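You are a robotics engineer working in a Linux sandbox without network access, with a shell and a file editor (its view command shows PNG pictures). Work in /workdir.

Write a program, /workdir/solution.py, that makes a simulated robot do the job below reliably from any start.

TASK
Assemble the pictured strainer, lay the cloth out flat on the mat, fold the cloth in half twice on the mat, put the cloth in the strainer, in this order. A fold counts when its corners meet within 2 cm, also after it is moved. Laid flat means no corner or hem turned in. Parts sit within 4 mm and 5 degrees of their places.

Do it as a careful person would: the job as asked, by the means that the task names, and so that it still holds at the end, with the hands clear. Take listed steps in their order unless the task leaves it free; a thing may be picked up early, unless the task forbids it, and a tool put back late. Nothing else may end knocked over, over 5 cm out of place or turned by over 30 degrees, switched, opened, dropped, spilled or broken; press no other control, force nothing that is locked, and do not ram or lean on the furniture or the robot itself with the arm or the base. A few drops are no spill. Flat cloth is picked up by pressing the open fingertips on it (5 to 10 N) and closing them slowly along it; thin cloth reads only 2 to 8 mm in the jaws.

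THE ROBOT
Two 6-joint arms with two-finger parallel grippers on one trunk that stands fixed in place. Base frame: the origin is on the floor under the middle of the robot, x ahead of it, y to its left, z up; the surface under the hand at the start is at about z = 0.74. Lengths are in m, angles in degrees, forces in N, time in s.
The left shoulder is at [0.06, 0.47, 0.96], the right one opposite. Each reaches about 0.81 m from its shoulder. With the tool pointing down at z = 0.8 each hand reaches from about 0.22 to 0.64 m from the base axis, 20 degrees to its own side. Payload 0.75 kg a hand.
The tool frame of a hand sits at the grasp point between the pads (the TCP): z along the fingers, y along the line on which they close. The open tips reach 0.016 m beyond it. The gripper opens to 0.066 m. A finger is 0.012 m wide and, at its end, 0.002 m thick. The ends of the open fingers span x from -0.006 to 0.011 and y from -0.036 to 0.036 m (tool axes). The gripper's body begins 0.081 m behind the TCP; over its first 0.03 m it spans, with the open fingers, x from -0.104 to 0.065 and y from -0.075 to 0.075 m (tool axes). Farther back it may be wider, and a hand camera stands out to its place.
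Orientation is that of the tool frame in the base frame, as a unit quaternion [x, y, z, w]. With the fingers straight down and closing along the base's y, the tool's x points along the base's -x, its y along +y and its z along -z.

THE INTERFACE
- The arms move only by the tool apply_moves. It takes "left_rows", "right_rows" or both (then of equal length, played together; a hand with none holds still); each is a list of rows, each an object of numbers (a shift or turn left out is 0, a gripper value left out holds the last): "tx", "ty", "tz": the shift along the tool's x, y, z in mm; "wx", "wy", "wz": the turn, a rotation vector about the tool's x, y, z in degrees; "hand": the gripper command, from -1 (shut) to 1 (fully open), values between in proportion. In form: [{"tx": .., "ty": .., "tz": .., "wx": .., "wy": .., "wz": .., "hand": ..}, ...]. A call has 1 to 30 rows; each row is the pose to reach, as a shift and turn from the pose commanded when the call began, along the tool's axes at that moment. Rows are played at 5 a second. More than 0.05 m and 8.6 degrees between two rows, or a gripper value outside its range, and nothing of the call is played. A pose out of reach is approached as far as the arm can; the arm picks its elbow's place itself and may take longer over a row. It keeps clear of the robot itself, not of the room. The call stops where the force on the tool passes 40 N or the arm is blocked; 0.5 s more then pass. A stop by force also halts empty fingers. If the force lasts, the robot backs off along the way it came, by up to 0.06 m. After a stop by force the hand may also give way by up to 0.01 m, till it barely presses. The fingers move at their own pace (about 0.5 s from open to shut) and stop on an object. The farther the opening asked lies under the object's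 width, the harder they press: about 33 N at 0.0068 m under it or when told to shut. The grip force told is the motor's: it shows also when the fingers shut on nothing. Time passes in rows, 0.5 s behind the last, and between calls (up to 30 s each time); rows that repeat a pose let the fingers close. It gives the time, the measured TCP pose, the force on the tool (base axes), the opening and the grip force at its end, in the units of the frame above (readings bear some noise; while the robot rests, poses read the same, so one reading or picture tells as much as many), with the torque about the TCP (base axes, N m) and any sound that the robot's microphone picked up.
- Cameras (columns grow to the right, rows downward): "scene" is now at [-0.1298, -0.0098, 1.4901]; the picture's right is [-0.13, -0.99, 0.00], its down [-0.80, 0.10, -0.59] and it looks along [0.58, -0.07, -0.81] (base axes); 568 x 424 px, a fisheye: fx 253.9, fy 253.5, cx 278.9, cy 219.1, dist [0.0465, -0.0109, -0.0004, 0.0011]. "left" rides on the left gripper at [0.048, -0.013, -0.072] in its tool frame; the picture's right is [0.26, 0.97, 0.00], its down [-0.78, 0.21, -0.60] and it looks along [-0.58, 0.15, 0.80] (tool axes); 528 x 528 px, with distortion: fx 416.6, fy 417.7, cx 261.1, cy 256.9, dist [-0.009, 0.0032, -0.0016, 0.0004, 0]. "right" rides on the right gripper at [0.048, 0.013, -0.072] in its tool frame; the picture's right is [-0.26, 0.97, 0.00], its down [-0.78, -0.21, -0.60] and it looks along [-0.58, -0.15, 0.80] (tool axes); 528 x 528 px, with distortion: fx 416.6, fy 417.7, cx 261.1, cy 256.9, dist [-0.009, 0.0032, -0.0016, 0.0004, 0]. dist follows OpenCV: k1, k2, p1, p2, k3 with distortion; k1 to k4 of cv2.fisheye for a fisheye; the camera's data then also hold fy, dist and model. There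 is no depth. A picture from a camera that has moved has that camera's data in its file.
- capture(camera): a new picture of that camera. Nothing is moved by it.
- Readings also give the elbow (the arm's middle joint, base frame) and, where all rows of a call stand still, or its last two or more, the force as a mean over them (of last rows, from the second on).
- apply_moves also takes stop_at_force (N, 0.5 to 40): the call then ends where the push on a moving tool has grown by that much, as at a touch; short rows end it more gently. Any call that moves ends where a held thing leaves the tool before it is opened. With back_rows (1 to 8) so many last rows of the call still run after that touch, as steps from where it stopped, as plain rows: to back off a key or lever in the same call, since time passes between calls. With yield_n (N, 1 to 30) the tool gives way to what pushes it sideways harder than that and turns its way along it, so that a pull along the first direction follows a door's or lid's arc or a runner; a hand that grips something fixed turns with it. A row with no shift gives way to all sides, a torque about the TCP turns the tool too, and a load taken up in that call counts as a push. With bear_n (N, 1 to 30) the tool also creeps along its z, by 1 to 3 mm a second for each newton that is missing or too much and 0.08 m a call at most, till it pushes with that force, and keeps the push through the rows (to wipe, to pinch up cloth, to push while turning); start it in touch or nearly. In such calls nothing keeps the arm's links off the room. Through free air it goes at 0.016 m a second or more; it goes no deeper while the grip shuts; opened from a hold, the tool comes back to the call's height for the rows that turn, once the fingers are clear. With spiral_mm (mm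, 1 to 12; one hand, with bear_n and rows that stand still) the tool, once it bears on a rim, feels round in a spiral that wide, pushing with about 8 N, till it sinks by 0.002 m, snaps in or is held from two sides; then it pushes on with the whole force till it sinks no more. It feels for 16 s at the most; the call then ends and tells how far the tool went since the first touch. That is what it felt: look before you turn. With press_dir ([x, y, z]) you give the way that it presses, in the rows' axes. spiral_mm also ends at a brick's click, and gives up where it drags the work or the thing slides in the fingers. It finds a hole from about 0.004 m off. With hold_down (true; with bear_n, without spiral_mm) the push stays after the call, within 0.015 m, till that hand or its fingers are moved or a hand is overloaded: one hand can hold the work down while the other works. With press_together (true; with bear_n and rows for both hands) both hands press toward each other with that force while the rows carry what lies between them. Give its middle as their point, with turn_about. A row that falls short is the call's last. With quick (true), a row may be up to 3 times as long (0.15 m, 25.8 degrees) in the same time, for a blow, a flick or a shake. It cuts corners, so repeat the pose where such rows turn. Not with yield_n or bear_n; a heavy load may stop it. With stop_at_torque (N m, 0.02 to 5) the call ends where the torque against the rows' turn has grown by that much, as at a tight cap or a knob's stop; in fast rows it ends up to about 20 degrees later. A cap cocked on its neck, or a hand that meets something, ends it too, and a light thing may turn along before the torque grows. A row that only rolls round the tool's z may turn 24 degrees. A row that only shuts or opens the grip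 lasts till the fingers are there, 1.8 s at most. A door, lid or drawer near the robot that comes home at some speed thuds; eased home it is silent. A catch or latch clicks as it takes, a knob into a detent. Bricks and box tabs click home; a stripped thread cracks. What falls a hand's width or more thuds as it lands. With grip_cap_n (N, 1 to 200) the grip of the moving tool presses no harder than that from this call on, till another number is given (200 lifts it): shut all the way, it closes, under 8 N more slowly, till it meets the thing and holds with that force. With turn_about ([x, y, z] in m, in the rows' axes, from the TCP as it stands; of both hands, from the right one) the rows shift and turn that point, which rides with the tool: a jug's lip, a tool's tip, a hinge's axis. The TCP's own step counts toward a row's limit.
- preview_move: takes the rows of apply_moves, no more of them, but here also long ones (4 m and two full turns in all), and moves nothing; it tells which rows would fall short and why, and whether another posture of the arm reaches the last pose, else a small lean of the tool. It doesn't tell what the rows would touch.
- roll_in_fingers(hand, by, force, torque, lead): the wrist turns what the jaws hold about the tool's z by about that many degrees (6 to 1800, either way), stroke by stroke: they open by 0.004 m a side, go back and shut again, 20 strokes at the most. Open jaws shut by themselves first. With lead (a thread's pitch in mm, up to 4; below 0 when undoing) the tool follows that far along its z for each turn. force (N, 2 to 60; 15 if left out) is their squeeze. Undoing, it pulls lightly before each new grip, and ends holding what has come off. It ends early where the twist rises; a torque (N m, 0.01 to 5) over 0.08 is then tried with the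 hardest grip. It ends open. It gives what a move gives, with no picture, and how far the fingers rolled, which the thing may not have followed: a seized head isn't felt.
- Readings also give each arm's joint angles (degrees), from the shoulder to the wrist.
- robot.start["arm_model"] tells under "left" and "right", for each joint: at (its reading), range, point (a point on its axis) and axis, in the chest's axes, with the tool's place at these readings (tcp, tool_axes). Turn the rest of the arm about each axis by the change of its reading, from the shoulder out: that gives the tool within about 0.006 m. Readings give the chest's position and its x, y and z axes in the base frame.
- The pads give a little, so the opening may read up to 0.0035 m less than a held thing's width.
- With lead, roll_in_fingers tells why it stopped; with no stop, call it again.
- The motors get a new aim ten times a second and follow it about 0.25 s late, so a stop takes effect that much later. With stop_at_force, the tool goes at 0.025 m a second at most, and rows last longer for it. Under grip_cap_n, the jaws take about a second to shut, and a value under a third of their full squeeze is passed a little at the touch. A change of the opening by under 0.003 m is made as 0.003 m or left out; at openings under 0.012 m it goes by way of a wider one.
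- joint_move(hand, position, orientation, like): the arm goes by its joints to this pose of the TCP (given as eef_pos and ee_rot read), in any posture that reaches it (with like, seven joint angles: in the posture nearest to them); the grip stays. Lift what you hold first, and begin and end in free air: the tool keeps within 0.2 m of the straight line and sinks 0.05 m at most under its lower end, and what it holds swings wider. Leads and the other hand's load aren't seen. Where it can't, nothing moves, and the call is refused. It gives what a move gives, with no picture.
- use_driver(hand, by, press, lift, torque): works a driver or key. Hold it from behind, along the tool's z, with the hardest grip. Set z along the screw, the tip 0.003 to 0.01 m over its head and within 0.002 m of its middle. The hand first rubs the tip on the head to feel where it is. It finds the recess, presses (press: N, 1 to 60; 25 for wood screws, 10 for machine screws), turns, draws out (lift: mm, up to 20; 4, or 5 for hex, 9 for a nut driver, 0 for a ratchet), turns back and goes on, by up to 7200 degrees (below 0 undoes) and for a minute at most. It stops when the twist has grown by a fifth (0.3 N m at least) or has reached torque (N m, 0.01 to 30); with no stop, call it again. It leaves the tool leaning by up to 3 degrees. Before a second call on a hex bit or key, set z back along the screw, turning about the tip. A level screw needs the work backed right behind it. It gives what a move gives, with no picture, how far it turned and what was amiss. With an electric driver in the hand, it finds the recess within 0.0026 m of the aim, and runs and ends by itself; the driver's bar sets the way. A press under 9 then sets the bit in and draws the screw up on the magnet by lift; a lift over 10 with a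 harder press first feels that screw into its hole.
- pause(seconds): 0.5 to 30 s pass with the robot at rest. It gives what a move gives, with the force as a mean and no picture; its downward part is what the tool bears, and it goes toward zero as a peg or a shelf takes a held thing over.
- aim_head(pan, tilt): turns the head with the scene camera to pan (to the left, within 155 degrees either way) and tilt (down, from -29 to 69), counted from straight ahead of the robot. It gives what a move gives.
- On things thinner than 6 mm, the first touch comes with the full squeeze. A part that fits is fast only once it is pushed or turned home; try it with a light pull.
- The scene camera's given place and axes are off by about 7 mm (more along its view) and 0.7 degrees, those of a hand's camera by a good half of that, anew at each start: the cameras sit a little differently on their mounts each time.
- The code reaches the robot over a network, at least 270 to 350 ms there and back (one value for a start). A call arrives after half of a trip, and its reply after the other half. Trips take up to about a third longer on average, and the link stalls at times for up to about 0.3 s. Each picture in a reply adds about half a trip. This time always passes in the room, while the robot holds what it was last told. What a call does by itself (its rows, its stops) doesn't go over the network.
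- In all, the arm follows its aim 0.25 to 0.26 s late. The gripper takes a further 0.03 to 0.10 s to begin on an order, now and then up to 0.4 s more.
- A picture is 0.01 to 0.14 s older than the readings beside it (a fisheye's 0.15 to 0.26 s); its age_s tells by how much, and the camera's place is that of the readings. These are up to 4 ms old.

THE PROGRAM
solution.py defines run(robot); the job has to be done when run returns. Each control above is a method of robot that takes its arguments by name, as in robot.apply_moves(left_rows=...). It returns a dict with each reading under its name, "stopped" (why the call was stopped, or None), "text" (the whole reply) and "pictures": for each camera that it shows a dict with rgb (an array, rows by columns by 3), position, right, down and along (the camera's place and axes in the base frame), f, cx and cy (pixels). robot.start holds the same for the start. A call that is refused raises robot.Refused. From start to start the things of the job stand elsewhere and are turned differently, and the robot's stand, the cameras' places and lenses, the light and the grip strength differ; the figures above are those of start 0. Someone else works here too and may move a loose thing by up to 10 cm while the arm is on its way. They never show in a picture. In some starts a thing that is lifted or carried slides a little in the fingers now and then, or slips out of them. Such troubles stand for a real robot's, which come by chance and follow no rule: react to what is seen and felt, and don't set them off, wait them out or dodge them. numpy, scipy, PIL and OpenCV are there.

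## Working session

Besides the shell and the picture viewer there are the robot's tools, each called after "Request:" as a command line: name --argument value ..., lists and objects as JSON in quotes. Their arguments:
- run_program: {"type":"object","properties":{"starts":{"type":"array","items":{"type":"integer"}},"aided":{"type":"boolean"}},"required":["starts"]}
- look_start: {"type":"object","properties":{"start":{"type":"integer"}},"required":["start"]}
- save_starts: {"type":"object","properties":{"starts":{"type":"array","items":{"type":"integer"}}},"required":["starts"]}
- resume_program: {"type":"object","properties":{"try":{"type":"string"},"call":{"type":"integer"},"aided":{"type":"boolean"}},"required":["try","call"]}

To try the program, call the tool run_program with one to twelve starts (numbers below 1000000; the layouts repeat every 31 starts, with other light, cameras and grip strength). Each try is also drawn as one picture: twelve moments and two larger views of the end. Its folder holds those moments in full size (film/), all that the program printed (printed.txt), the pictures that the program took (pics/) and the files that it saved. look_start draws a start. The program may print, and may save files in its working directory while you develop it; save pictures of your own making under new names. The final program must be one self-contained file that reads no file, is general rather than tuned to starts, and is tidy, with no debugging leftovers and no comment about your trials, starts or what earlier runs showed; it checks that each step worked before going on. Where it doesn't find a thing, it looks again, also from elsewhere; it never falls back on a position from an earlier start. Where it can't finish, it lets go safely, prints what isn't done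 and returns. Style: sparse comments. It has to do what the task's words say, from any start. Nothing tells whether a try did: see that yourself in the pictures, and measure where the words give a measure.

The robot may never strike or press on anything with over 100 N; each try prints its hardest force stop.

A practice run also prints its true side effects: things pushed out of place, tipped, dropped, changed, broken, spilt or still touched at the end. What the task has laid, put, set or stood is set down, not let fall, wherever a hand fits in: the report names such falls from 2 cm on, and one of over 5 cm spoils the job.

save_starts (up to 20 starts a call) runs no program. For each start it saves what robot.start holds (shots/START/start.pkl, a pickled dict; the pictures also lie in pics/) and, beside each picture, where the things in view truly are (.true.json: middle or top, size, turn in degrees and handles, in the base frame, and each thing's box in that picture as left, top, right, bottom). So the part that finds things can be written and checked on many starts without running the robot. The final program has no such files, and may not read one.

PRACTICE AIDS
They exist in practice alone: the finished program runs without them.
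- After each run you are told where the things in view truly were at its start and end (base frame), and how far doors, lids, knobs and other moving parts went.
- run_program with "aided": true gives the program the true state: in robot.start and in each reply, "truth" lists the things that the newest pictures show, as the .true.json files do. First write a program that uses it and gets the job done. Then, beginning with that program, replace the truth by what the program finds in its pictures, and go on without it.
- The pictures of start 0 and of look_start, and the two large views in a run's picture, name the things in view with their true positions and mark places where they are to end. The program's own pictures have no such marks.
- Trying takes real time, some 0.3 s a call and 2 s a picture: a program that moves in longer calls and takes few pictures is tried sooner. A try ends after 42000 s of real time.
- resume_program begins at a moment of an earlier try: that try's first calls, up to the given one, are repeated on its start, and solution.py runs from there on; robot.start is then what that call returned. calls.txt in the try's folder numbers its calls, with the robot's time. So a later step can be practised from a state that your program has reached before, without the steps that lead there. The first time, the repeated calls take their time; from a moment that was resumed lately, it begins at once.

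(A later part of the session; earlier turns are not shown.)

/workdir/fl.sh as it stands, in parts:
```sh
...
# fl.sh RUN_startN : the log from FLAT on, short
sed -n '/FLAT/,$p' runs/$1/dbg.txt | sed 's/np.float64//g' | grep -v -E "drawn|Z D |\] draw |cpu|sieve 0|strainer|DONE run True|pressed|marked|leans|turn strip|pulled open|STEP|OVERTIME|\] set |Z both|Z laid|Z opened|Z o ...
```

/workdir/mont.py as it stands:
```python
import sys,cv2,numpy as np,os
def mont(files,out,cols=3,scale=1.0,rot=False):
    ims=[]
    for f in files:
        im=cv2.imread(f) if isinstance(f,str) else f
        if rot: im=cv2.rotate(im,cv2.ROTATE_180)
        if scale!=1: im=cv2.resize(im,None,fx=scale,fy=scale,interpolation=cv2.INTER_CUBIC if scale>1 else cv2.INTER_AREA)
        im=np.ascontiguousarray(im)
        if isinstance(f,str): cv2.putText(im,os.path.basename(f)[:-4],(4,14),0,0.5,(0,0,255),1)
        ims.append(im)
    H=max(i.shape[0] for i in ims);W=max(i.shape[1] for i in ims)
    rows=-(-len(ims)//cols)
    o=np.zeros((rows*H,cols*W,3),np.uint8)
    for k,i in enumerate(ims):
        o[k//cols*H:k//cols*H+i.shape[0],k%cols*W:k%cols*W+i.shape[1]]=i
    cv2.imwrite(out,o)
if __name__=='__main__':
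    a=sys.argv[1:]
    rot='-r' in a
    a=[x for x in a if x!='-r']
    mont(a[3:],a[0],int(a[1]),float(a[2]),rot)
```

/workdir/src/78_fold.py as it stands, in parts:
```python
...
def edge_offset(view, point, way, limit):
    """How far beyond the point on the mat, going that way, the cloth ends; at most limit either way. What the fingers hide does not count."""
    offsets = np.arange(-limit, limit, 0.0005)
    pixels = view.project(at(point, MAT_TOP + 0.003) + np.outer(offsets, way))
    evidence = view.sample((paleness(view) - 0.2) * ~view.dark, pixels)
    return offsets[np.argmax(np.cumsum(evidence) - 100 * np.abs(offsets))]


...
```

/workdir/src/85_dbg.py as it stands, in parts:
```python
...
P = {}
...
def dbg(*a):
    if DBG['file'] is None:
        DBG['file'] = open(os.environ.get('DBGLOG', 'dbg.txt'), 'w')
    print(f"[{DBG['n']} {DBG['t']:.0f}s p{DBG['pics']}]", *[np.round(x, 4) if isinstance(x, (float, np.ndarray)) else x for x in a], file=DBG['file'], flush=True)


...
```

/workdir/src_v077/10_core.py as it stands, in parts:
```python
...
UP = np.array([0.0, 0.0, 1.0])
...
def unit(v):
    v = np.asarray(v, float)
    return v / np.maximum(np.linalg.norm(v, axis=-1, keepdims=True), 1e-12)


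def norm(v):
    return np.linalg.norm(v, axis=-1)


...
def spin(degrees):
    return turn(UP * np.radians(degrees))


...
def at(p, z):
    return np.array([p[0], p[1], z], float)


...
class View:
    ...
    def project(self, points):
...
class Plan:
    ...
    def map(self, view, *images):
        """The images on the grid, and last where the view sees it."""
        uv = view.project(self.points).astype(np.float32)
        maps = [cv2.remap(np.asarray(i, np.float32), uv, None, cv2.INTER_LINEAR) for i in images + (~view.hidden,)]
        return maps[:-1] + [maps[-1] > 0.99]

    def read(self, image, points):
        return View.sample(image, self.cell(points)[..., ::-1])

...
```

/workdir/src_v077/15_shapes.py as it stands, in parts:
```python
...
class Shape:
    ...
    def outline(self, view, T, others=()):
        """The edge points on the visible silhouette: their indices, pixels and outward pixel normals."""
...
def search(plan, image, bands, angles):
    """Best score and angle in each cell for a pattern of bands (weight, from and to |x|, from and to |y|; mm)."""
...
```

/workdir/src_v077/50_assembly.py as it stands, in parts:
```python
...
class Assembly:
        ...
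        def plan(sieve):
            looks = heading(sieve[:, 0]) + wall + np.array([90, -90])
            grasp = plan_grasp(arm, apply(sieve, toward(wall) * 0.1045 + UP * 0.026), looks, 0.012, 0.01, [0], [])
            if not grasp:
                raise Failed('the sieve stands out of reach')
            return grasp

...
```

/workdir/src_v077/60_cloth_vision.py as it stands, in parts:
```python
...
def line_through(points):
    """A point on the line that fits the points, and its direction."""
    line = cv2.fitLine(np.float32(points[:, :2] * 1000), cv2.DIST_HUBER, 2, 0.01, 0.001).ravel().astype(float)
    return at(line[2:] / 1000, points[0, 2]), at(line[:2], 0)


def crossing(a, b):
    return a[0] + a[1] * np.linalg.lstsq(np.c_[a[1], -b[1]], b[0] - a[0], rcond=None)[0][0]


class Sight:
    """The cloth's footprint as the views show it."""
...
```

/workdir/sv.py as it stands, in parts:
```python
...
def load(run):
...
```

View /workdir/v/a.png

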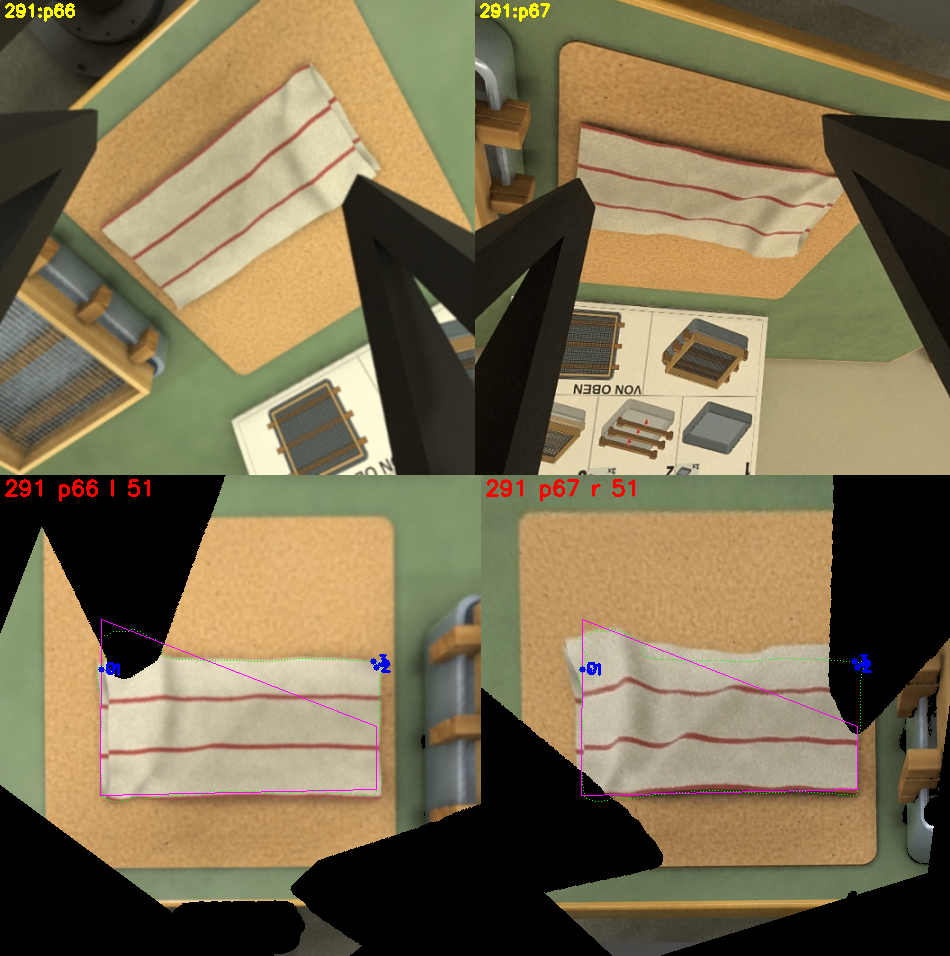

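```bash
cd /workdir && cat sv.py | head -40; cat > an110.py <<'E'
import sys,glob,re
for pat in sys.argv[1:]:
  for d in sorted(glob.glob(f'runs/{pat}*')):
    on=False;out=[]
    try: L=open(d+'/dbg.txt').read().splitlines()
    except: continue
    for l in L:
        if 'STEP lift_into_sieve' in l: on=True;out=[]
        if on and '] bite' in l: out.append(l.split('bite',1)[1].replace(' ','')[:70])
        if on and '] Z ' in l and any(k in l for k in('clamped','offered','missed')): out.append(l.split('] ',1)[1][2:5]+l[l.rfind('most')+4:])
        if on and '] DONE' in l: on=False; print(d[5:].replace('start',''),l.split()[5][0],' '.join(out[:5]))
E
python3 an110.py 072 073 074 077 078 | cut -c1-250
```

```text
"""Offline access to the Sights of a run: sights(run) -> list of (pic index, views, centre, true corners)"""
import replay,pickle,numpy as np,cv2,sys,os
from pv import pics
m=replay.module()
def load(run):
    start,calls,notes=pickle.load(open(f'/workdir/runs/{run}/log.pkl','rb'))
    P=pics(run); metas=[(c,p) for call in calls if not isinstance(call[2],str) for c,p in call[2]['pictures'].items()]
    N={k['index']:k for t,n,k in notes if t=='view'}
    def raw(i):
        p=dict(metas[i-1][1]); p['rgb']=cv2.imread(P[i-1])[...,::-1].copy(); return p
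    cache=f'/workdir/runs/{run}/cal.pkl'
    for t,n,k in notes:
        if t=='cal': pickle.dump((k['mat'],k['cams'],k['true_mat']),open(cache,'wb'))
    if not os.path.exists(cache):
        dbg=m.dbg; m.dbg=lambda *a:None; m.DBG['pics']=0
        rec=m.Recorder(replay.Fake('/workdir/runs/'+run)); rig=m.Rig(rec); mat=m.calibrate(rig); m.dbg=dbg
        pickle.dump((mat,{a.name:(a.balance,a.fingers) for a in rig.arms}|{'scene':(rig.scene_balance,None)},np.array(m.truth('mat')[0]['top']) if m.truth('mat') else None),open(cache,'wb'))
    mat,cams,true_mat=pickle.load(open(cache,'rb'))
    def get(i):
        v=m.View(raw(i),*cams[metas[i-1][0]]); v.T=N[i]['T']; v.index=i; v.name=metas[i-1][0]; return v
    out=[]
    for t,n,k in notes:
        if t=='sight':
            c=m.apply(mat,np.array(k['cloth'][0]['own_corners'])-true_mat) if k['cloth'] else None
            out.append((k['views'][-1] if k['views'] else 0,k['views'],k['centre'],c))
    return mat,get,out
def mosaic(views,plan):
    best=np.zeros(plan.shape); im=np.zeros(plan.shape+(3,),np.float32)
    for v in views:
        rgb,dark,seen=plan.map(v,v.raw*v.balance,v.dark); q=seen*(dark<0.5)*(v.eye[2]-plan.z)/m.norm(plan.points-v.eye)**2
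        if not best.any(): q=q*10
        im[q>best]=rgb[q>best]; best=np.maximum(best,q)
    return np.ascontiguousarray(np.uint8(np.clip(im,0,255))[...,::-1])
def draw(views,centre,c,label,half=0.22,extra=None):
    plan=m.Plan(m.at(centre,m.MAT_TOP),half,half,0.001); im=mosaic(views,plan)
    pt=lambda p:tuple(int(x) for x in np.round(plan.cell(p))[::-1])
    if extra: extra(im,pt)
    im=np.ascontiguousarray(im[::-1,::-1]); pt2=lambda p:tuple(plan.shape[0]-1-x for x in pt(p))
    if c is not None:
        for k,p in enumerate(c): cv2.circle(im,pt2(p),3,(255,0,0),-1); cv2.putText(im,str(k),tuple(np.add(pt2(p),4)),0,0.5,(255,0,0),2)
072_224 T cla 16 [3.8, 65.8] left[[40,12,-21],[44,9,-15],[44,1,-21],[39,16,-16]] off 29 [4.1, 65.8] left[[37,14,-23],[41,10,-17],[42,-5,-21],[33,22,-18]] cla 7 [4.1, 4.1]
072_225 T cla 12 [4.0, 65.5] left[[40,5,-20],[35,6,-17],[33,9,-19],[43,3,-22]] off 12 [3.8, 65.5] left[[37,7,-21],[34,11,-18],[33,13,-21],[41,4,-24]] cla 12 [4.0, 3.6]
072_226 T cla 15 [3.8, 65.6] left[[36,-4,-24],[43,2,-15],[35,5,-24],[37,9,-17]] off 17 [3.5, 65.6] left[[35,-7,-26],[46,-2,-16],[40,4,-24],[42,7,-18]] cla 16 [3.5, 3.8]
072_227 T cla 13 [4.1, 65.9] left[[41,-4,-18],[34,0,-20],[31,5,-21],[39,-5,-21]] off 11 [4.1, 65.9] left[[38,-3,-19],[35,0,-20],[32,7,-21],[37,-3,-20]] cla 9 [4.1, 3.7]
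072_228 T cla 20 [4.0, 65.5] left[[40,-7,-18],[42,-6,-12],[30,2,-22],[28,7,-19]] off 20 [4.0, 65.5] left[[38,-9,-17],[40,-11,-13],[31,0,-23],[31,6,-21]] cla 15 [4.0, 4.0]
072_229 T cla 17 [4.0, 65.9] left[[31,-10,-11],[40,-3,-8],[32,0,-23],[33,1,-15]] off 17 [4.0, 65.9] left[[30,-8,-13],[42,-3,-8],[34,0,-24],[34,2,-13]] cla 17 [4.0, 4.2]
072_230 T cla 31 [4.0, 66.0] left[[40,-11,-15],[12,2,-21],[38,4,-15],[39,-8,-22]] off 29 [4.0, 66.0] left[[39,-14,-13],[15,0,-21],[40,5,-15],[37,-14,-21]] cla 28 [4.0, 3.7]
072_232 T cla 18 [3.8, 65.9] left[[39,-4,-18],[38,-7,-18],[31,10,-13],[37,-2,-16]] off 18 [3.8, 65.9] left[[38,-3,-20],[36,-5,-19],[35,11,-11],[38,0,-17]] cla 12 [3.8, 3.8]
073_249 T cla 9 [4.0, 65.9] left[[39,-1,-15],[41,3,-12],[35,1,-17],[36,2,-13]] off 7 [4.0, 65.9] left[[37,-5,-16],[40,0,-14],[33,0,-17],[37,2,-13]] cla 9 [4.0, 3.8]
073_250 T cla 17 [3.8, 66.1] left[[25,-8,-20],[38,2,-14],[31,1,-22],[34,4,-16]] off 16 [3.8, 66.1] left[[26,-7,-22],[40,-2,-16],[34,2,-23],[36,5,-18]] cla 16 [3.8, 3.8]
073_251 T cla 15 [4.1, 65.9] left[[36,8,-15],[44,-5,-16],[38,2,-22],[34,6,-17]] off 25 [4.1, 65.9] left[[36,13,-14],[43,-11,-15],[39,-3,-21],[32,7,-18]] cla 11 [4.1, 4.1]
073_254 T cla 16 [4.0, 66.0] left[[38,-6,-20],[39,10,-17],[40,2,-23],[43,3,-13]] off 20 [3.9, 66.0] left[[36,-12,-19],[43,8,-19],[41,-4,-25],[46,-6,-14]] cla 15 [3.9, 3.9]
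073_262 T cla 22 [4.0, 65.7] left[[42,-2,-7],[34,-3,-17],[28,9,-21],[30,4,-25]] off 20 [3.8, 65.7] left[[43,-1,-8],[32,-3,-16],[31,7,-22],[32,3,-25]] cla 20 [3.8, 3.8]
074_255 T cla 22 [4.2, 65.7] left[[31,6,-22],[40,8,-12],[39,-11,-14],[22,4,-19]] off 23 [4.2, 65.7] left[[33,5,-21],[41,4,-12],[36,-14,-15],[23,5,-20]] cla 20 [4.2, 3.8]
074_256 T cla 31 [4.2, 65.9] left[[36,-7,-8],[29,0,-8],[12,0,-19],[40,4,-6]] off 32 [4.2, 65.9] left[[35,-5,-9],[31,4,-6],[12,0,-20],[42,7,-7]] cla 33 [4.2, 3.6]
074_257 T cla 20 [3.6, 66.0] left[[45,-9,-19],[47,-1,-19],[38,4,-27],[35,8,-23]] off 22 [3.6, 66.0] left[[43,-12,-22],[46,-7,-18],[38,-1,-27],[37,9,-25]] cla 17 [3.6, 3.6]
074_258 T cla 18 [3.8, 65.9] left[[40,-2,-15],[32,3,-17],[28,4,-19],[36,-10,-10]] off 18 [3.8, 65.9] left[[41,-7,-13],[34,0,-17],[29,6,-18],[36,-8,-9]] cla 14 [3.8, 3.8]
074_258 T cla 28 [3.5, 65.9] left[[16,1,-21],[39,11,-10],[35,10,-14],[43,-9,-24]] off 26 [3.8, 65.9] left[[22,5,-21],[40,10,-12],[36,8,-15],[41,-13,-24]] cla 26 [3.8, 4.2]
074_259 T cla 20 [4.0, 66.0] left[[38,-12,-22],[42,4,-14],[32,0,-23],[31,7,-19]] off 20 [4.0, 66.0] left[[36,-14,-21],[43,-1,-15],[32,-2,-24],[34,6,-19]] cla 17 [4.0, 3.9]
074_263 T cla 8 [4.1, 65.9] left[[40,0,-27],[38,5,-20],[37,2,-27],[42,2,-24]] off 15 [4.1, 65.9] left[[39,-6,-27],[40,7,-19],[38,1,-27],[43,-1,-24]] cla 9 [4.1, 3.9]
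077_279 T cla 21 [4.2, 65.9] left[[41,13,-17],[46,-3,-12],[32,-4,-23],[42,13,-14]] off 29 [4.2, 65.9] left[[44,12,-18],[46,-6,-14],[32,-6,-24],[40,21,-14]] cla 20 [4.2, 3.6]
077_281 T cla 23 [9.0, 65.6] left[[38,-13,-23],[26,6,-18],[25,4,-23],[42,-5,-16]] off 30 [5.1, 65.6] left[[36,-4,-23],[25,14,-1],[19,5,-27],[39,-2,-17]] cla 27 [5.1, 3.8]
077_283 T cla 9 [3.5, 65.9] left[[36,-4,-19],[41,-2,-19],[35,-2,-22],[34,4,-18]] off 10 [3.5, 65.9] left[[36,-4,-19],[41,-4,-18],[36,1,-21],[35,4,-18]] cla 11 [3.5, 3.9]
077_284 T cla 14 [3.8, 66.1] left[[39,-5,-25],[40,4,-19],[30,-1,-21],[31,4,-16]] off 14 [3.5, 66.1] left[[36,-7,-26],[40,3,-19],[31,0,-21],[31,3,-17]] cla 14 [3.5, 3.8]
077_285 T cla 11 [4.1, 65.9] left[[35,-2,-19],[34,1,-16],[43,-2,-20],[45,0,-18]] off 10 [4.1, 65.9] left[[31,-9,-20],[34,-7,-14],[39,-13,-21],[41,-12,-20]] cla 9 [4.1, 3.7]
077_286 T cla 11 [4.0, 65.8] left[[39,8,-15],[37,9,-12],[43,0,-17],[46,3,-9]] off 16 [4.2, 65.8] left[[41,5,-15],[38,6,-11],[40,-9,-18],[43,-2,-12]] cla 10 [4.2, 4.0]
077_288 T cla 18 [3.8, 65.8] left[[41,-6,-22],[37,10,-13],[37,8,-19],[45,1,-16]] off 19 [3.7, 65.8] left[[41,-6,-23],[38,11,-14],[37,10,-18],[45,3,-18]] cla 11 [3.7, 3.7]
078_289 T cla 15 [3.7, 66.0] left[[36,-7,-22],[40,0,-20],[39,5,-18],[38,9,-17]] off 16 [3.5, 66.0] left[[34,-7,-22],[41,-3,-20],[39,1,-18],[40,7,-15]] cla 14 [3.5, 3.7]
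078_290 T cla 17 [4.0, 65.9] left[[40,-3,-8],[30,0,-22],[28,6,-18],[37,-4,-15]] off 12 [4.0, 65.9] left[[39,-4,-13],[31,0,-22],[31,3,-18],[36,-4,-16]] cla 12 [4.0, 4.2]
078_293 T cla 16 [4.0, 66.0] left[[39,-3,-14],[33,3,-17],[31,3,-22],[42,2,-10]] off 14 [4.0, 66.0] left[[36,-12,-16],[34,-3,-18],[32,-3,-23],[41,-7,-11]] cla 15 [4.0, 4.0]
078_294 T cla 22 [3.7, 65.9] left[[41,-2,-25],[39,15,-12],[42,11,-17],[45,6,-21]] off 22 [3.7, 65.9] left[[40,-4,-24],[39,15,-13],[40,12,-18],[44,2,-21]] cla 13 [3.7, 3.7]
078_312 F cla 19 [3.6, 65.8] left[[45,-6,-9],[42,-8,-13],[30,5,-6],[34,6,-7]] off 223 [3.1, 65.8] left[[42,5,-13],[39,1,-15],[31,14,-4]] mis 220 [3.1, 3.1]
078_313 T cla 16 [3.9, 66.1] left[[40,-6,-20],[43,4,-15],[36,1,-17],[34,8,-15]] off 19 [3.9, 66.1] left[[35,-12,-20],[43,-3,-15],[35,-3,-19],[35,7,-16]] cla 16 [3.9, 3.9]
078_314 T cla 20 [3.7, 65.9] left[[32,-5,-28],[40,7,-22],[32,4,-19],[27,9,-14]] off 21 [3.6, 65.9] left[[29,-8,-28],[39,5,-22],[31,2,-20],[28,8,-14]] cla 17 [3.6, 3.7]
```

```bash
cd /workdir && awk '/folded\? 2/{p=1} p{print} /DONE lift_into/{exit}' runs/078_start312/dbg.txt | cut -c1-210 | tail -32; echo; awk '/STEP lift_into/{p=1} p{print} /bite/{if(p)exit}' runs/078_start313/dbg.txt | cut -c1-210
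```

```text
[603 1188s p97] pinched [('right', 0.0025, array([1.3, 1.1, 3.3]))] [32]
[608 1197s p97] stretched 0.2348 [2.8, 2.5]
[608 1197s p97] taut open 0.15 top 1.035 [[470, -180, 164], [444, 66, 59], [445, 119, 291], [472, -90, 164]] sides [268 238 246  90]
[610 1201s p97] curtain open 0.16 top 1.056 [[325, -196, 192], [295, 46, 80], [291, 101, 312], [323, -107, 188]] sides [269 238 245  89]
[610 1201s p97] [2.8, 2.5]
[616 1217s p98] kite open 0.6 top 0.784 [[465, -196, 2], [356, 51, 11], [551, 103, 40], [534, -116, 3]] sides [270 203 223 106]
[616 1217s p98] area 0.5638
[616 1217s p98] tip 2.0835 [0.3733 0.1012] off 17 0.1869
[621 1225s p98] pressed [('right', array([-0.6,  1.8,  2.5,  0.6,  0.5, -0.5]), [-1.5, -4.1, 10.7], array([-0.9, -0.3, -0.4]), 24)]
[622 1228s p98] pinched [('right', 0.0014, array([-0.6,  0.7,  2.5]))] [26]
[628 1237s p98] stretched 0.2061 [3.1, 1.4]
[628 1237s p98] taut open 0.11 top 1.035 [[466, -97, 7], [445, -117, 278], [442, 95, 291], [453, 93, 39]] sides [273 212 252 193]
[630 1241s p98] curtain open 0.1 top 1.056 [[312, -115, 25], [299, -129, 299], [289, 76, 312], [298, 70, 57]] sides [275 207 255 188]
[630 1241s p98] [2.8, 1.4]
[636 1256s p99] kite open 0.6 top 0.781 [[300, -94, 2], [539, -120, 31], [545, 77, 37], [352, 83, 13]] sides [242 197 195 185]
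[636 1256s p99] area 0.6003
[636 1256s p99] tip 1.469 [ 0.4637 -0.0543] off 76 0.2093
[641 1266s p99] pressed [('right', array([ 0.9, -0.3,  1.3,  0.1, -0.1, -0.1]), [-4.2, -2.0, 11.4], array([ 0.5, -0.9,  0. ]), 0)]
[642 1273s p99] pinched [('right', 0.0, array([ 0.7, -1. ,  1.3]))] [26]
[647 1280s p99] pressed [('right', array([ 1.5,  1.5,  1.3,  0.3, -0.3,  0.1]), [2.5, 1.2, 8.7], array([ 0.5, -0.9,  0. ]), 0)]
[648 1288s p99] pinched [('right', 0.0, array([-0.6,  0.4,  1.3]))] [38]
[653 1294s p99] pressed [('right', array([-0. , -1.1,  1. , -0.2,  0.2,  0.1]), [0.1, 0.7, 10.2], array([ 0.5, -0.9,  0. ]), 0)]
[654 1302s p99] pinched [('right', 0.0028, array([ 0.3, -2.5,  1.4]))] [50]
[660 1311s p99] stretched 0.229 [3.1, 2.8]
[660 1311s p99] taut open 0.13 top 1.041 [[490, -140, 121], [445, -110, 265], [442, 104, 292], [460, 41, 44]] sides [154 216 256 199]
[662 1315s p99] curtain open 0.13 top 1.06 [[343, -148, 145], [287, -122, 286], [291, 85, 313], [308, 20, 62]] sides [154 209 260 190]
[662 1315s p99] [3.1, 2.8]
[670 1336s p100] DONE run True [40.3, 66.1]
[674 1341s p102] STATE open 0.7 top 0.77 [[427, -204, 0], [569, -116, 3], [583, 83, 8], [346, 53, 1]] sides [167 200 239 270]
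[674 1341s p102] area 0.7346
[674 1341s p102] OVERTIME
[674 1341s p102] cpu 94.7209

[446 838s p79] STEP lift_into_sieve
[446 838s p79] scoop 55 5 4.2189 0.0202 [0.3533 0.124  0.7566] [ 28.  39. 118.  95.  51. -61.]
[446 838s p79] leans [50, 44, 40, 35, 25, 19, 50, 50, 50, 45, 45, 45, 45, 45, 45, 45, 45, 31, 35, 29, 45, 45] 82 0.0233
[451 849s p79] set [ 1.1 -0.2 -0.5 -0.  -0.4 -0.4] 0.1
[451 849s p79] slide right 12 [ 0.02   -0.0817  0.    ] [ 0.0027  0.0361 -0.    ] -0.0 [0.2 1.  0.1]
[456 859s p79] drawn 0 [([-0.5, -1.5, -0.8], [0.2, 1.2, 8.5])]
[456 859s p79] Z D held [-5, -4, -9] free [-1, 0, 3] h-f [-5, -1, 4] h [27, 159] z [1, 4, 2, 11] most 11 [44.8, 66.1]
[457 861s p79] drawn 1 [([2.2, -2.9, -1.2], [-3.7, -7.6, 6.6])]
[457 861s p79] Z D held [-5, -4, -8] free [-1, -1, 3] h-f [-4, 0, 4] h [32, 176] z [1, 4, 2, 10] most 10 [44.8, 66.1]
[458 862s p79] drawn 2 [([2.8, -1.8, -1.2], [-2.4, -5.5, 5.3])]
[458 862s p79] Z D held [-5, -3, -9] free [-2, 0, 3] h-f [-6, 0, 3] h [33, 194] z [3, 6, 3, 12] most 10 [44.8, 66.1]
[459 863s p79] drawn -1 [([2.6, -1.4, -1.3], [-2.7, -5.9, 6.0])]
[459 863s p79] Z D held [-5, -4, -9] free [-2, 0, 2] h-f [-5, 0, 3] h [33, 194] z [4, 6, 3, 12] most 11 [44.8, 66.1]
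[461 867s p79] Z pushed held [-5, -4, -9] free [-1, 1, 2] h-f [-5, 0, 3] h [33, 194] z [4, 6, 3, 12] most 11 [44.8, 66.1]
[463 869s p80] Z clamped held [-3, 2, -12] free [-2, -2, 7] h-f [-7, -2, 5] h [32, 191] z [14, 21, 17, 29] most 16 [3.9, 66.1]
[463 869s p80] bite left [[40, -6, -20], [43, 4, -15], [36, 1, -17], [34, 8, -15]]
```

```bash
cd /workdir && awk '/folded\? 2/{p=1} p{print} /bite/{if(p)exit}' runs/078_start312/dbg.txt | grep -v "Z D" | cut -c1-190 | tail -22
```

```text
[518 993s p89] drawn 3 [([2.3, -0.1, -1.1], [5.2, -4.1, 4.4])]
[519 995s p89] drawn 4 [([2.8, 0.6, -1.0], [4.9, -2.9, 2.4])]
[520 996s p89] drawn 5 [([1.2, 1.8, -1.0], [3.4, -2.0, 3.5])]
[521 998s p89] drawn 6 [([1.0, -0.2, -0.8], [3.1, -1.9, 3.5])]
[522 1000s p89] drawn 7 [([-0.6, -0.5, -0.5], [3.2, -1.8, 0.3])]
[523 1002s p89] drawn -1 [([-1.0, -0.2, -0.6], [2.8, -2.9, 2.2])]
[525 1005s p89] DONE run True [66.1, 65.8]
[529 1013s p91] Z seen held [-3, -5, -1] free [-3, -2, 0] h-f [-10, -5, 3] h [19, 156] z [1, 1, 4, 5] most 15 [66.1, 65.8]
[529 1013s p91] folded? 2 0.2771 [141. 138. 141. 145.] 0.0071
[529 1013s p91] packet errors [-0.5 -0.1  0. ] 1.6944
[529 1013s p91] STEP lift_into_sieve
[529 1013s p91] scoop 55 0 1.6072 0.0158 [0.3445 0.2242 0.7566] [ 15.  35. 132.  93.  50. -76.]
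[529 1013s p91] leans [50, 45, 40, 35, 25, 19, 54, 50, 50, 45, 45, 45, 45, 45, 45, 45, 45, 31, 35, 29, 40, 45] 82 0.0233
[536 1026s p91] set [-1.2 -0.9  2.1 -0.2 -0.6 -0.5] 2.6
[536 1026s p91] slide right 96 [ 0.0237 -0.0807  0.    ] [ 0.0009  0.0318 -0.    ] -0.0 [-0.4 -0.7 -0.6]
[540 1036s p91] drawn 0 [([-1.3, -1.2, 0.6], [-0.6, -2.1, 2.9])]
[541 1037s p91] drawn 1 [([1.3, -4.4, 0.5], [-2.0, -6.0, 5.1])]
[542 1038s p91] drawn 2 [([3.8, -1.0, 0.6], [-2.8, -6.8, 5.1])]
[543 1039s p91] drawn -1 [([3.4, -1.2, 0.7], [2.4, 2.5, 2.1])]
[545 1043s p91] Z pushed held [-3, -3, -1] free [-3, -1, 0] h-f [-11, 2, 5] h [23, 179] z [1, 1, 6, 7] most 14 [44.5, 65.8]
[547 1046s p92] Z clamped held [-3, -2, -4] free [-4, 1, 0] h-f [-11, -3, 13] h [22, 176] z [12, 12, 23, 27] most 19 [3.6, 65.8]
[547 1046s p92] bite left [[45, -6, -9], [42, -8, -13], [30, 5, -6], [34, 6, -7]]
```

```bash
cd /workdir && cat > an113.py <<'E'
import sys,glob,re,sv,numpy as np,cv2
from mont import mont
m=sv.m; m.dbg=lambda *a:None
ims=[]
for pat in sys.argv[1:]:
  for d in sorted(glob.glob(f'runs/{pat}*')):
    on=False;ld=None
    try: L=open(d+'/dbg.txt').read().splitlines()
    except: continue
    for l in L:
        if 'STEP lift_into_sieve' in l: on=True
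        if on and '] scoop' in l: tip=np.array(re.search(r'\[([^\]]*)\] \[[^\]]*\]$',l).group(1).split(),float)
        if on and '] bite left' in l:
            on=False; b=np.array(eval(l.split('left')[1])); p=int(re.search(r'p(\d+)\]',l).group(1))
            try: ld=ld or sv.load(d[5:])
            except Exception: continue
            mat,get,S=ld; v=get(p); out,along=mat[:3,1],mat[:3,0]
            e=[m.edge_offset(v,tip+along*a+out*0.012,out,0.02)*1000+12 for a in (-0.03,-0.022,-0.015)]
            print(d[5:],p,'bite',-b[:,2].mean(),-b[:,2].max(),-b[:,2].min(),np.round(e,1))
            im=np.ascontiguousarray(v.raw[...,::-1])
            for a,x in zip((-0.03,-0.022,-0.015),e):
                u=v.project(m.at(tip+along*a+out*x/1000,m.MAT_TOP+0.003)[None])[0]; cv2.circle(im,tuple(int(t) for t in u),5,(255,0,0),-1)
            cv2.putText(im,d[-3:],(5,40),0,1.3,(0,255,255),3); ims.append(im)
mont(ims[-12:],'/workdir/v/a.png',4,0.5)
E
python3 an113.py 072 073 074 077 078
```

```text
072_start224 100 bite 18.25 15 21 [23.5 21.  19. ]
072_start225 108 bite 19.5 17 22 [23.  20.  17.5]
072_start226 132 bite 20.0 15 24 [26.5 22.5 21. ]
072_start227 87 bite 20.0 18 21 [22.5 20.5 18.5]
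072_start228 124 bite 17.75 12 22 [12.  22.5 19.5]
072_start229 88 bite 14.25 8 23 [15.5 20.  21. ]
072_start230 122 bite 18.25 15 22 [15.  13.5 12. ]
072_start232 109 bite 16.25 13 18 [19.5 17.5 16. ]
073_start249 81 bite 14.25 12 17 [19.  18.5 17. ]
073_start250 94 bite 18.0 14 22 [19.  22.5 22.5]
073_start251 121 bite 17.5 15 22 [20.  18.5 16.5]
073_start254 97 bite 18.25 13 23 [24.  23.5 21.5]
073_start262 95 bite 17.5 7 25 [12. 22. 21.]
074_start255 83 bite 16.75 12 22 [25.5 21.5 18. ]
074_start256 93 bite 10.25 6 19 [13.5 12.5 14. ]
074_start257 88 bite 22.0 19 27 [25.  27.5 25. ]
074_start258 106 bite 15.25 10 19 [19.5 22.  19.5]
074_start258 149 bite 17.25 10 24 [18.  19.  19.5]
074_start259 83 bite 19.5 14 23 [24.5 22.5 20.5]
074_start263 79 bite 24.5 20 27 [26. 24. 22.]
077_start279 97 bite 16.5 12 23 [19.5 18.  17.5]
077_start281 143 bite 20.0 16 23 [12.  21.  18.5]
077_start283 91 bite 19.5 18 22 [23.5 22.5 21. ]
077_start284 113 bite 20.25 16 25 [17.5 19.  18. ]
077_start285 118 bite 18.25 16 20 [20.5 20.  18.5]
077_start286 81 bite 13.25 9 17 [25.  21.5 18.5]
077_start288 116 bite 17.5 13 22 [23.5 20.  18. ]
078_start289 101 bite 19.25 17 22 [20.  18.5 17.5]
078_start290 104 bite 15.75 8 22 [16. 21. 20.]
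078_start293 88 bite 15.75 10 22 [20. 21. 19.]
078_start294 102 bite 18.75 12 25 [21.5 21.5 20.5]
078_start312 92 bite 8.75 6 13 [12. 12. 12.]
078_start313 80 bite 16.75 15 20 [21.  19.5 18.5]
078_start314 92 bite 20.75 14 28 [19.  17.5 17.5]
```

View /workdir/v/a.png

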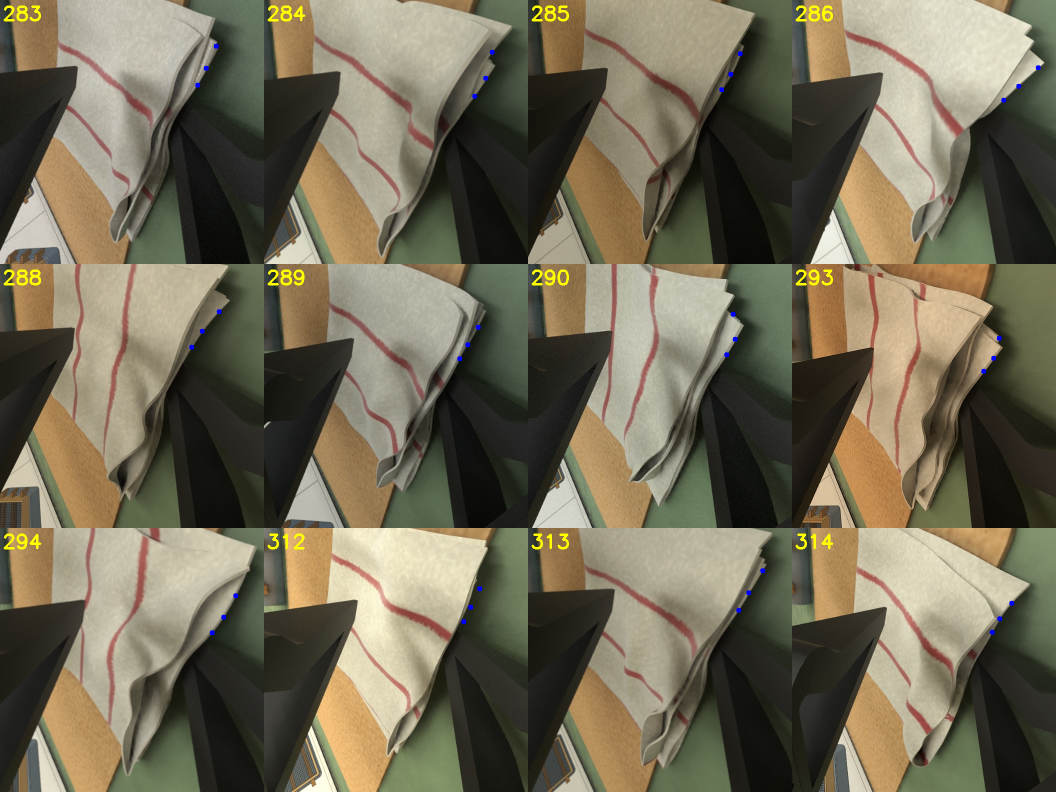

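```bash
cd /workdir && cat > an114.py <<'E'
import sys,glob,re,sv,numpy as np,cv2
m=sv.m; m.dbg=lambda *a:None
res={'fold_again':[],'lift_into_sieve':[]}
for pat in sys.argv[1:]:
  for d in sorted(glob.glob(f'runs/{pat}*')):
    on=False;ld=None
    try: L=open(d+'/dbg.txt').read().splitlines()
    except: continue
    for l in L:
        if 'STEP lift_into_sieve' in l or 'STEP fold_again' in l: on=l.split()[-1]
        if on and '] scoop' in l: tip=np.array(re.search(r'\[([^\]]*)\] \[[^\]]*\]$',l).group(1).split(),float)
        if on and '] slide' in l: way=m.unit(np.array(re.findall(r'\[([^\]]*)\]',l)[2].split(),float))
        if on and '] bite left' in l:
            b=np.array(eval(l.split('left')[1])); p=int(re.search(r'p(\d+)\]',l).group(1)); k=on; on=False
            try: ld=ld or sv.load(d[5:])
            except Exception: continue
            mat,get,S=ld; v=get(p)
            rim=tip+way*((0.013 if k=='fold_again' else 0.016)-0.004)
            e=m.edge_offset(v,rim+m.spin(90)@way*0.02-way*0.004,way,0.02)-0.004
            res[k].append((round(e*1000,1),d[-3:],(-b[:,2]).tolist() if len(b) else None))
for k,r in res.items(): print(k,len(r),sorted(r,key=lambda x:x[0])[:9],np.percentile([x[0] for x in r],[25,50,75,100]))
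E
python3 an114.py 072 073 074 077 078 | sed 's/np.float64//g'
cat > an115.py <<'E'
import sys,glob,re,sv,numpy as np,pickle,os
from multiprocessing import Pool
m=sv.m; m.dbg=lambda *a:None; m.dbg_sight=lambda s:None
def job(d):
    out=[]
    try: L=open(d+'/dbg.txt').read().splitlines(); mat,get,S=sv.load(d[5:])
    except Exception: return out
    ps=sorted({(int(re.search(r'p(\d+)\]',l).group(1))) for l in L if 'folded?' in l or 'square?' in l})
    for p in ps:
        ss=[s for s in S if s[0]==p]
        if ss:
            i,vs,centre,c=ss[-1]; s=m.Sight([get(j) for j in vs],centre,mat); out.append((d[5:],p,s.outline,s.plan.z,s.area))
    return out
if __name__=='__main__':
    ds=[d for pat in sys.argv[1:] for d in sorted(glob.glob(f'runs/{pat}*'))]
    with Pool(3,maxtasksperchild=1) as P: R=sum(P.map(job,ds,1),[])
    pickle.dump(R,open('/tmp/outl.pkl','wb')); print(len(R))
E
time python3 an115.py 074 077 078; nproc
```

```text
fold_again 41 [((-18.0), '315', [-5, 12]), ((-4.0), '230', [20, 20]), ((0.5), '258', [-2, 22]), ((2.0), '255', [24, 20]), ((4.0), '287', [5, 0]), ((4.0), '294', [4, 12]), ((5.0), '263', [13, 20]), ((5.5), '224', [20, 14]), ((5.5), '289', [13, 17])] [ 7.  11.  13.5 15.5]
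lift_into_sieve 34 [((-2.5), '312', [9, 13, 6, 7]), ((-1.0), '256', [8, 8, 19, 6]), ((2.0), '230', [15, 21, 15, 22]), ((3.5), '232', [18, 18, 13, 16]), ((4.0), '289', [22, 20, 18, 17]), ((5.0), '249', [15, 12, 17, 13]), ((5.0), '251', [15, 16, 22, 17]), ((5.0), '279', [17, 12, 23, 14]), ((5.0), '284', [25, 19, 21, 16])] [ 5.125  6.75   7.875 11.   ]
312
2
real	1m20.140s
user	1m21.949s
sys	1m14.092s
```

```bash
cd /workdir && sed -i 's/@way\*0.02-way/@way*0.015-way/; s/,way,0.02)-0.004/,way,0.02)-0.012/' an114.py && python3 an114.py 072 073 074 077 078 | sed 's/np.float64//g'
cat > an116.py <<'E'
import pickle,sv,numpy as np,cv2
m=sv.m; at,unit,norm,UP=m.at,m.unit,m.norm,m.UP
def quad(outline,z,bands):
    box=np.array([at(p,z) for p in cv2.boxPoints(cv2.minAreaRect(np.float32(outline[:,:2])))])
    for band in bands:
        lines=[]
        for a,b in zip(box,np.roll(box,-1,0)):
            along,across=((outline-a)@np.c_[unit(b-a),np.cross(unit(b-a),UP)]).T
            near=outline[(np.abs(across)<band)&(np.abs(along-norm(b-a)/2)<0.42*norm(b-a))]
            lines.append(m.line_through(np.r_[near,[a,b]]))
        box=np.array([m.crossing(lines[i-1],lines[i]) for i in range(4)])
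    return box
S=lambda q:np.round(norm(q-np.roll(q,-1,0))*1000)
for run,p,o,z,area in pickle.load(open('/tmp/outl.pkl','rb')):
    a,b=quad(o,z,(0.03,0.012,0.008)),quad(o,z,(0.05,0.025,0.012,0.008))
    if norm(a-b).max()>0.002: print(run,p,round(area,2),round(z,2),S(a),S(b))
E
python3 an116.py
```

```text
fold_again 41 [((-26.0), '315', [-5, 12]), ((-7.5), '255', [24, 20]), ((-6.5), '294', [4, 12]), ((-6.0), '287', [5, 0]), ((-5.0), '224', [20, 14]), ((-4.5), '289', [13, 17]), ((-3.5), '263', [13, 20]), ((-3.0), '230', [20, 20]), ((-3.0), '279', [19, 12])] [-0.5  1.5  3.5  5.5]
lift_into_sieve 34 [((-10.0), '312', [9, 13, 6, 7]), ((-8.0), '256', [8, 8, 19, 6]), ((-7.0), '230', [15, 21, 15, 22]), ((-4.5), '232', [18, 18, 13, 16]), ((-4.0), '251', [15, 16, 22, 17]), ((-4.0), '255', [22, 12, 14, 19]), ((-4.0), '284', [25, 19, 21, 16]), ((-4.0), '286', [15, 12, 17, 9]), ((-4.0), '289', [22, 20, 18, 17])] [-3.875 -2.5   -0.5    2.   ]
078_start291 67 0.54 0.75 [276.  63. 296. 176.] [274. 131. 282. 135.]
```

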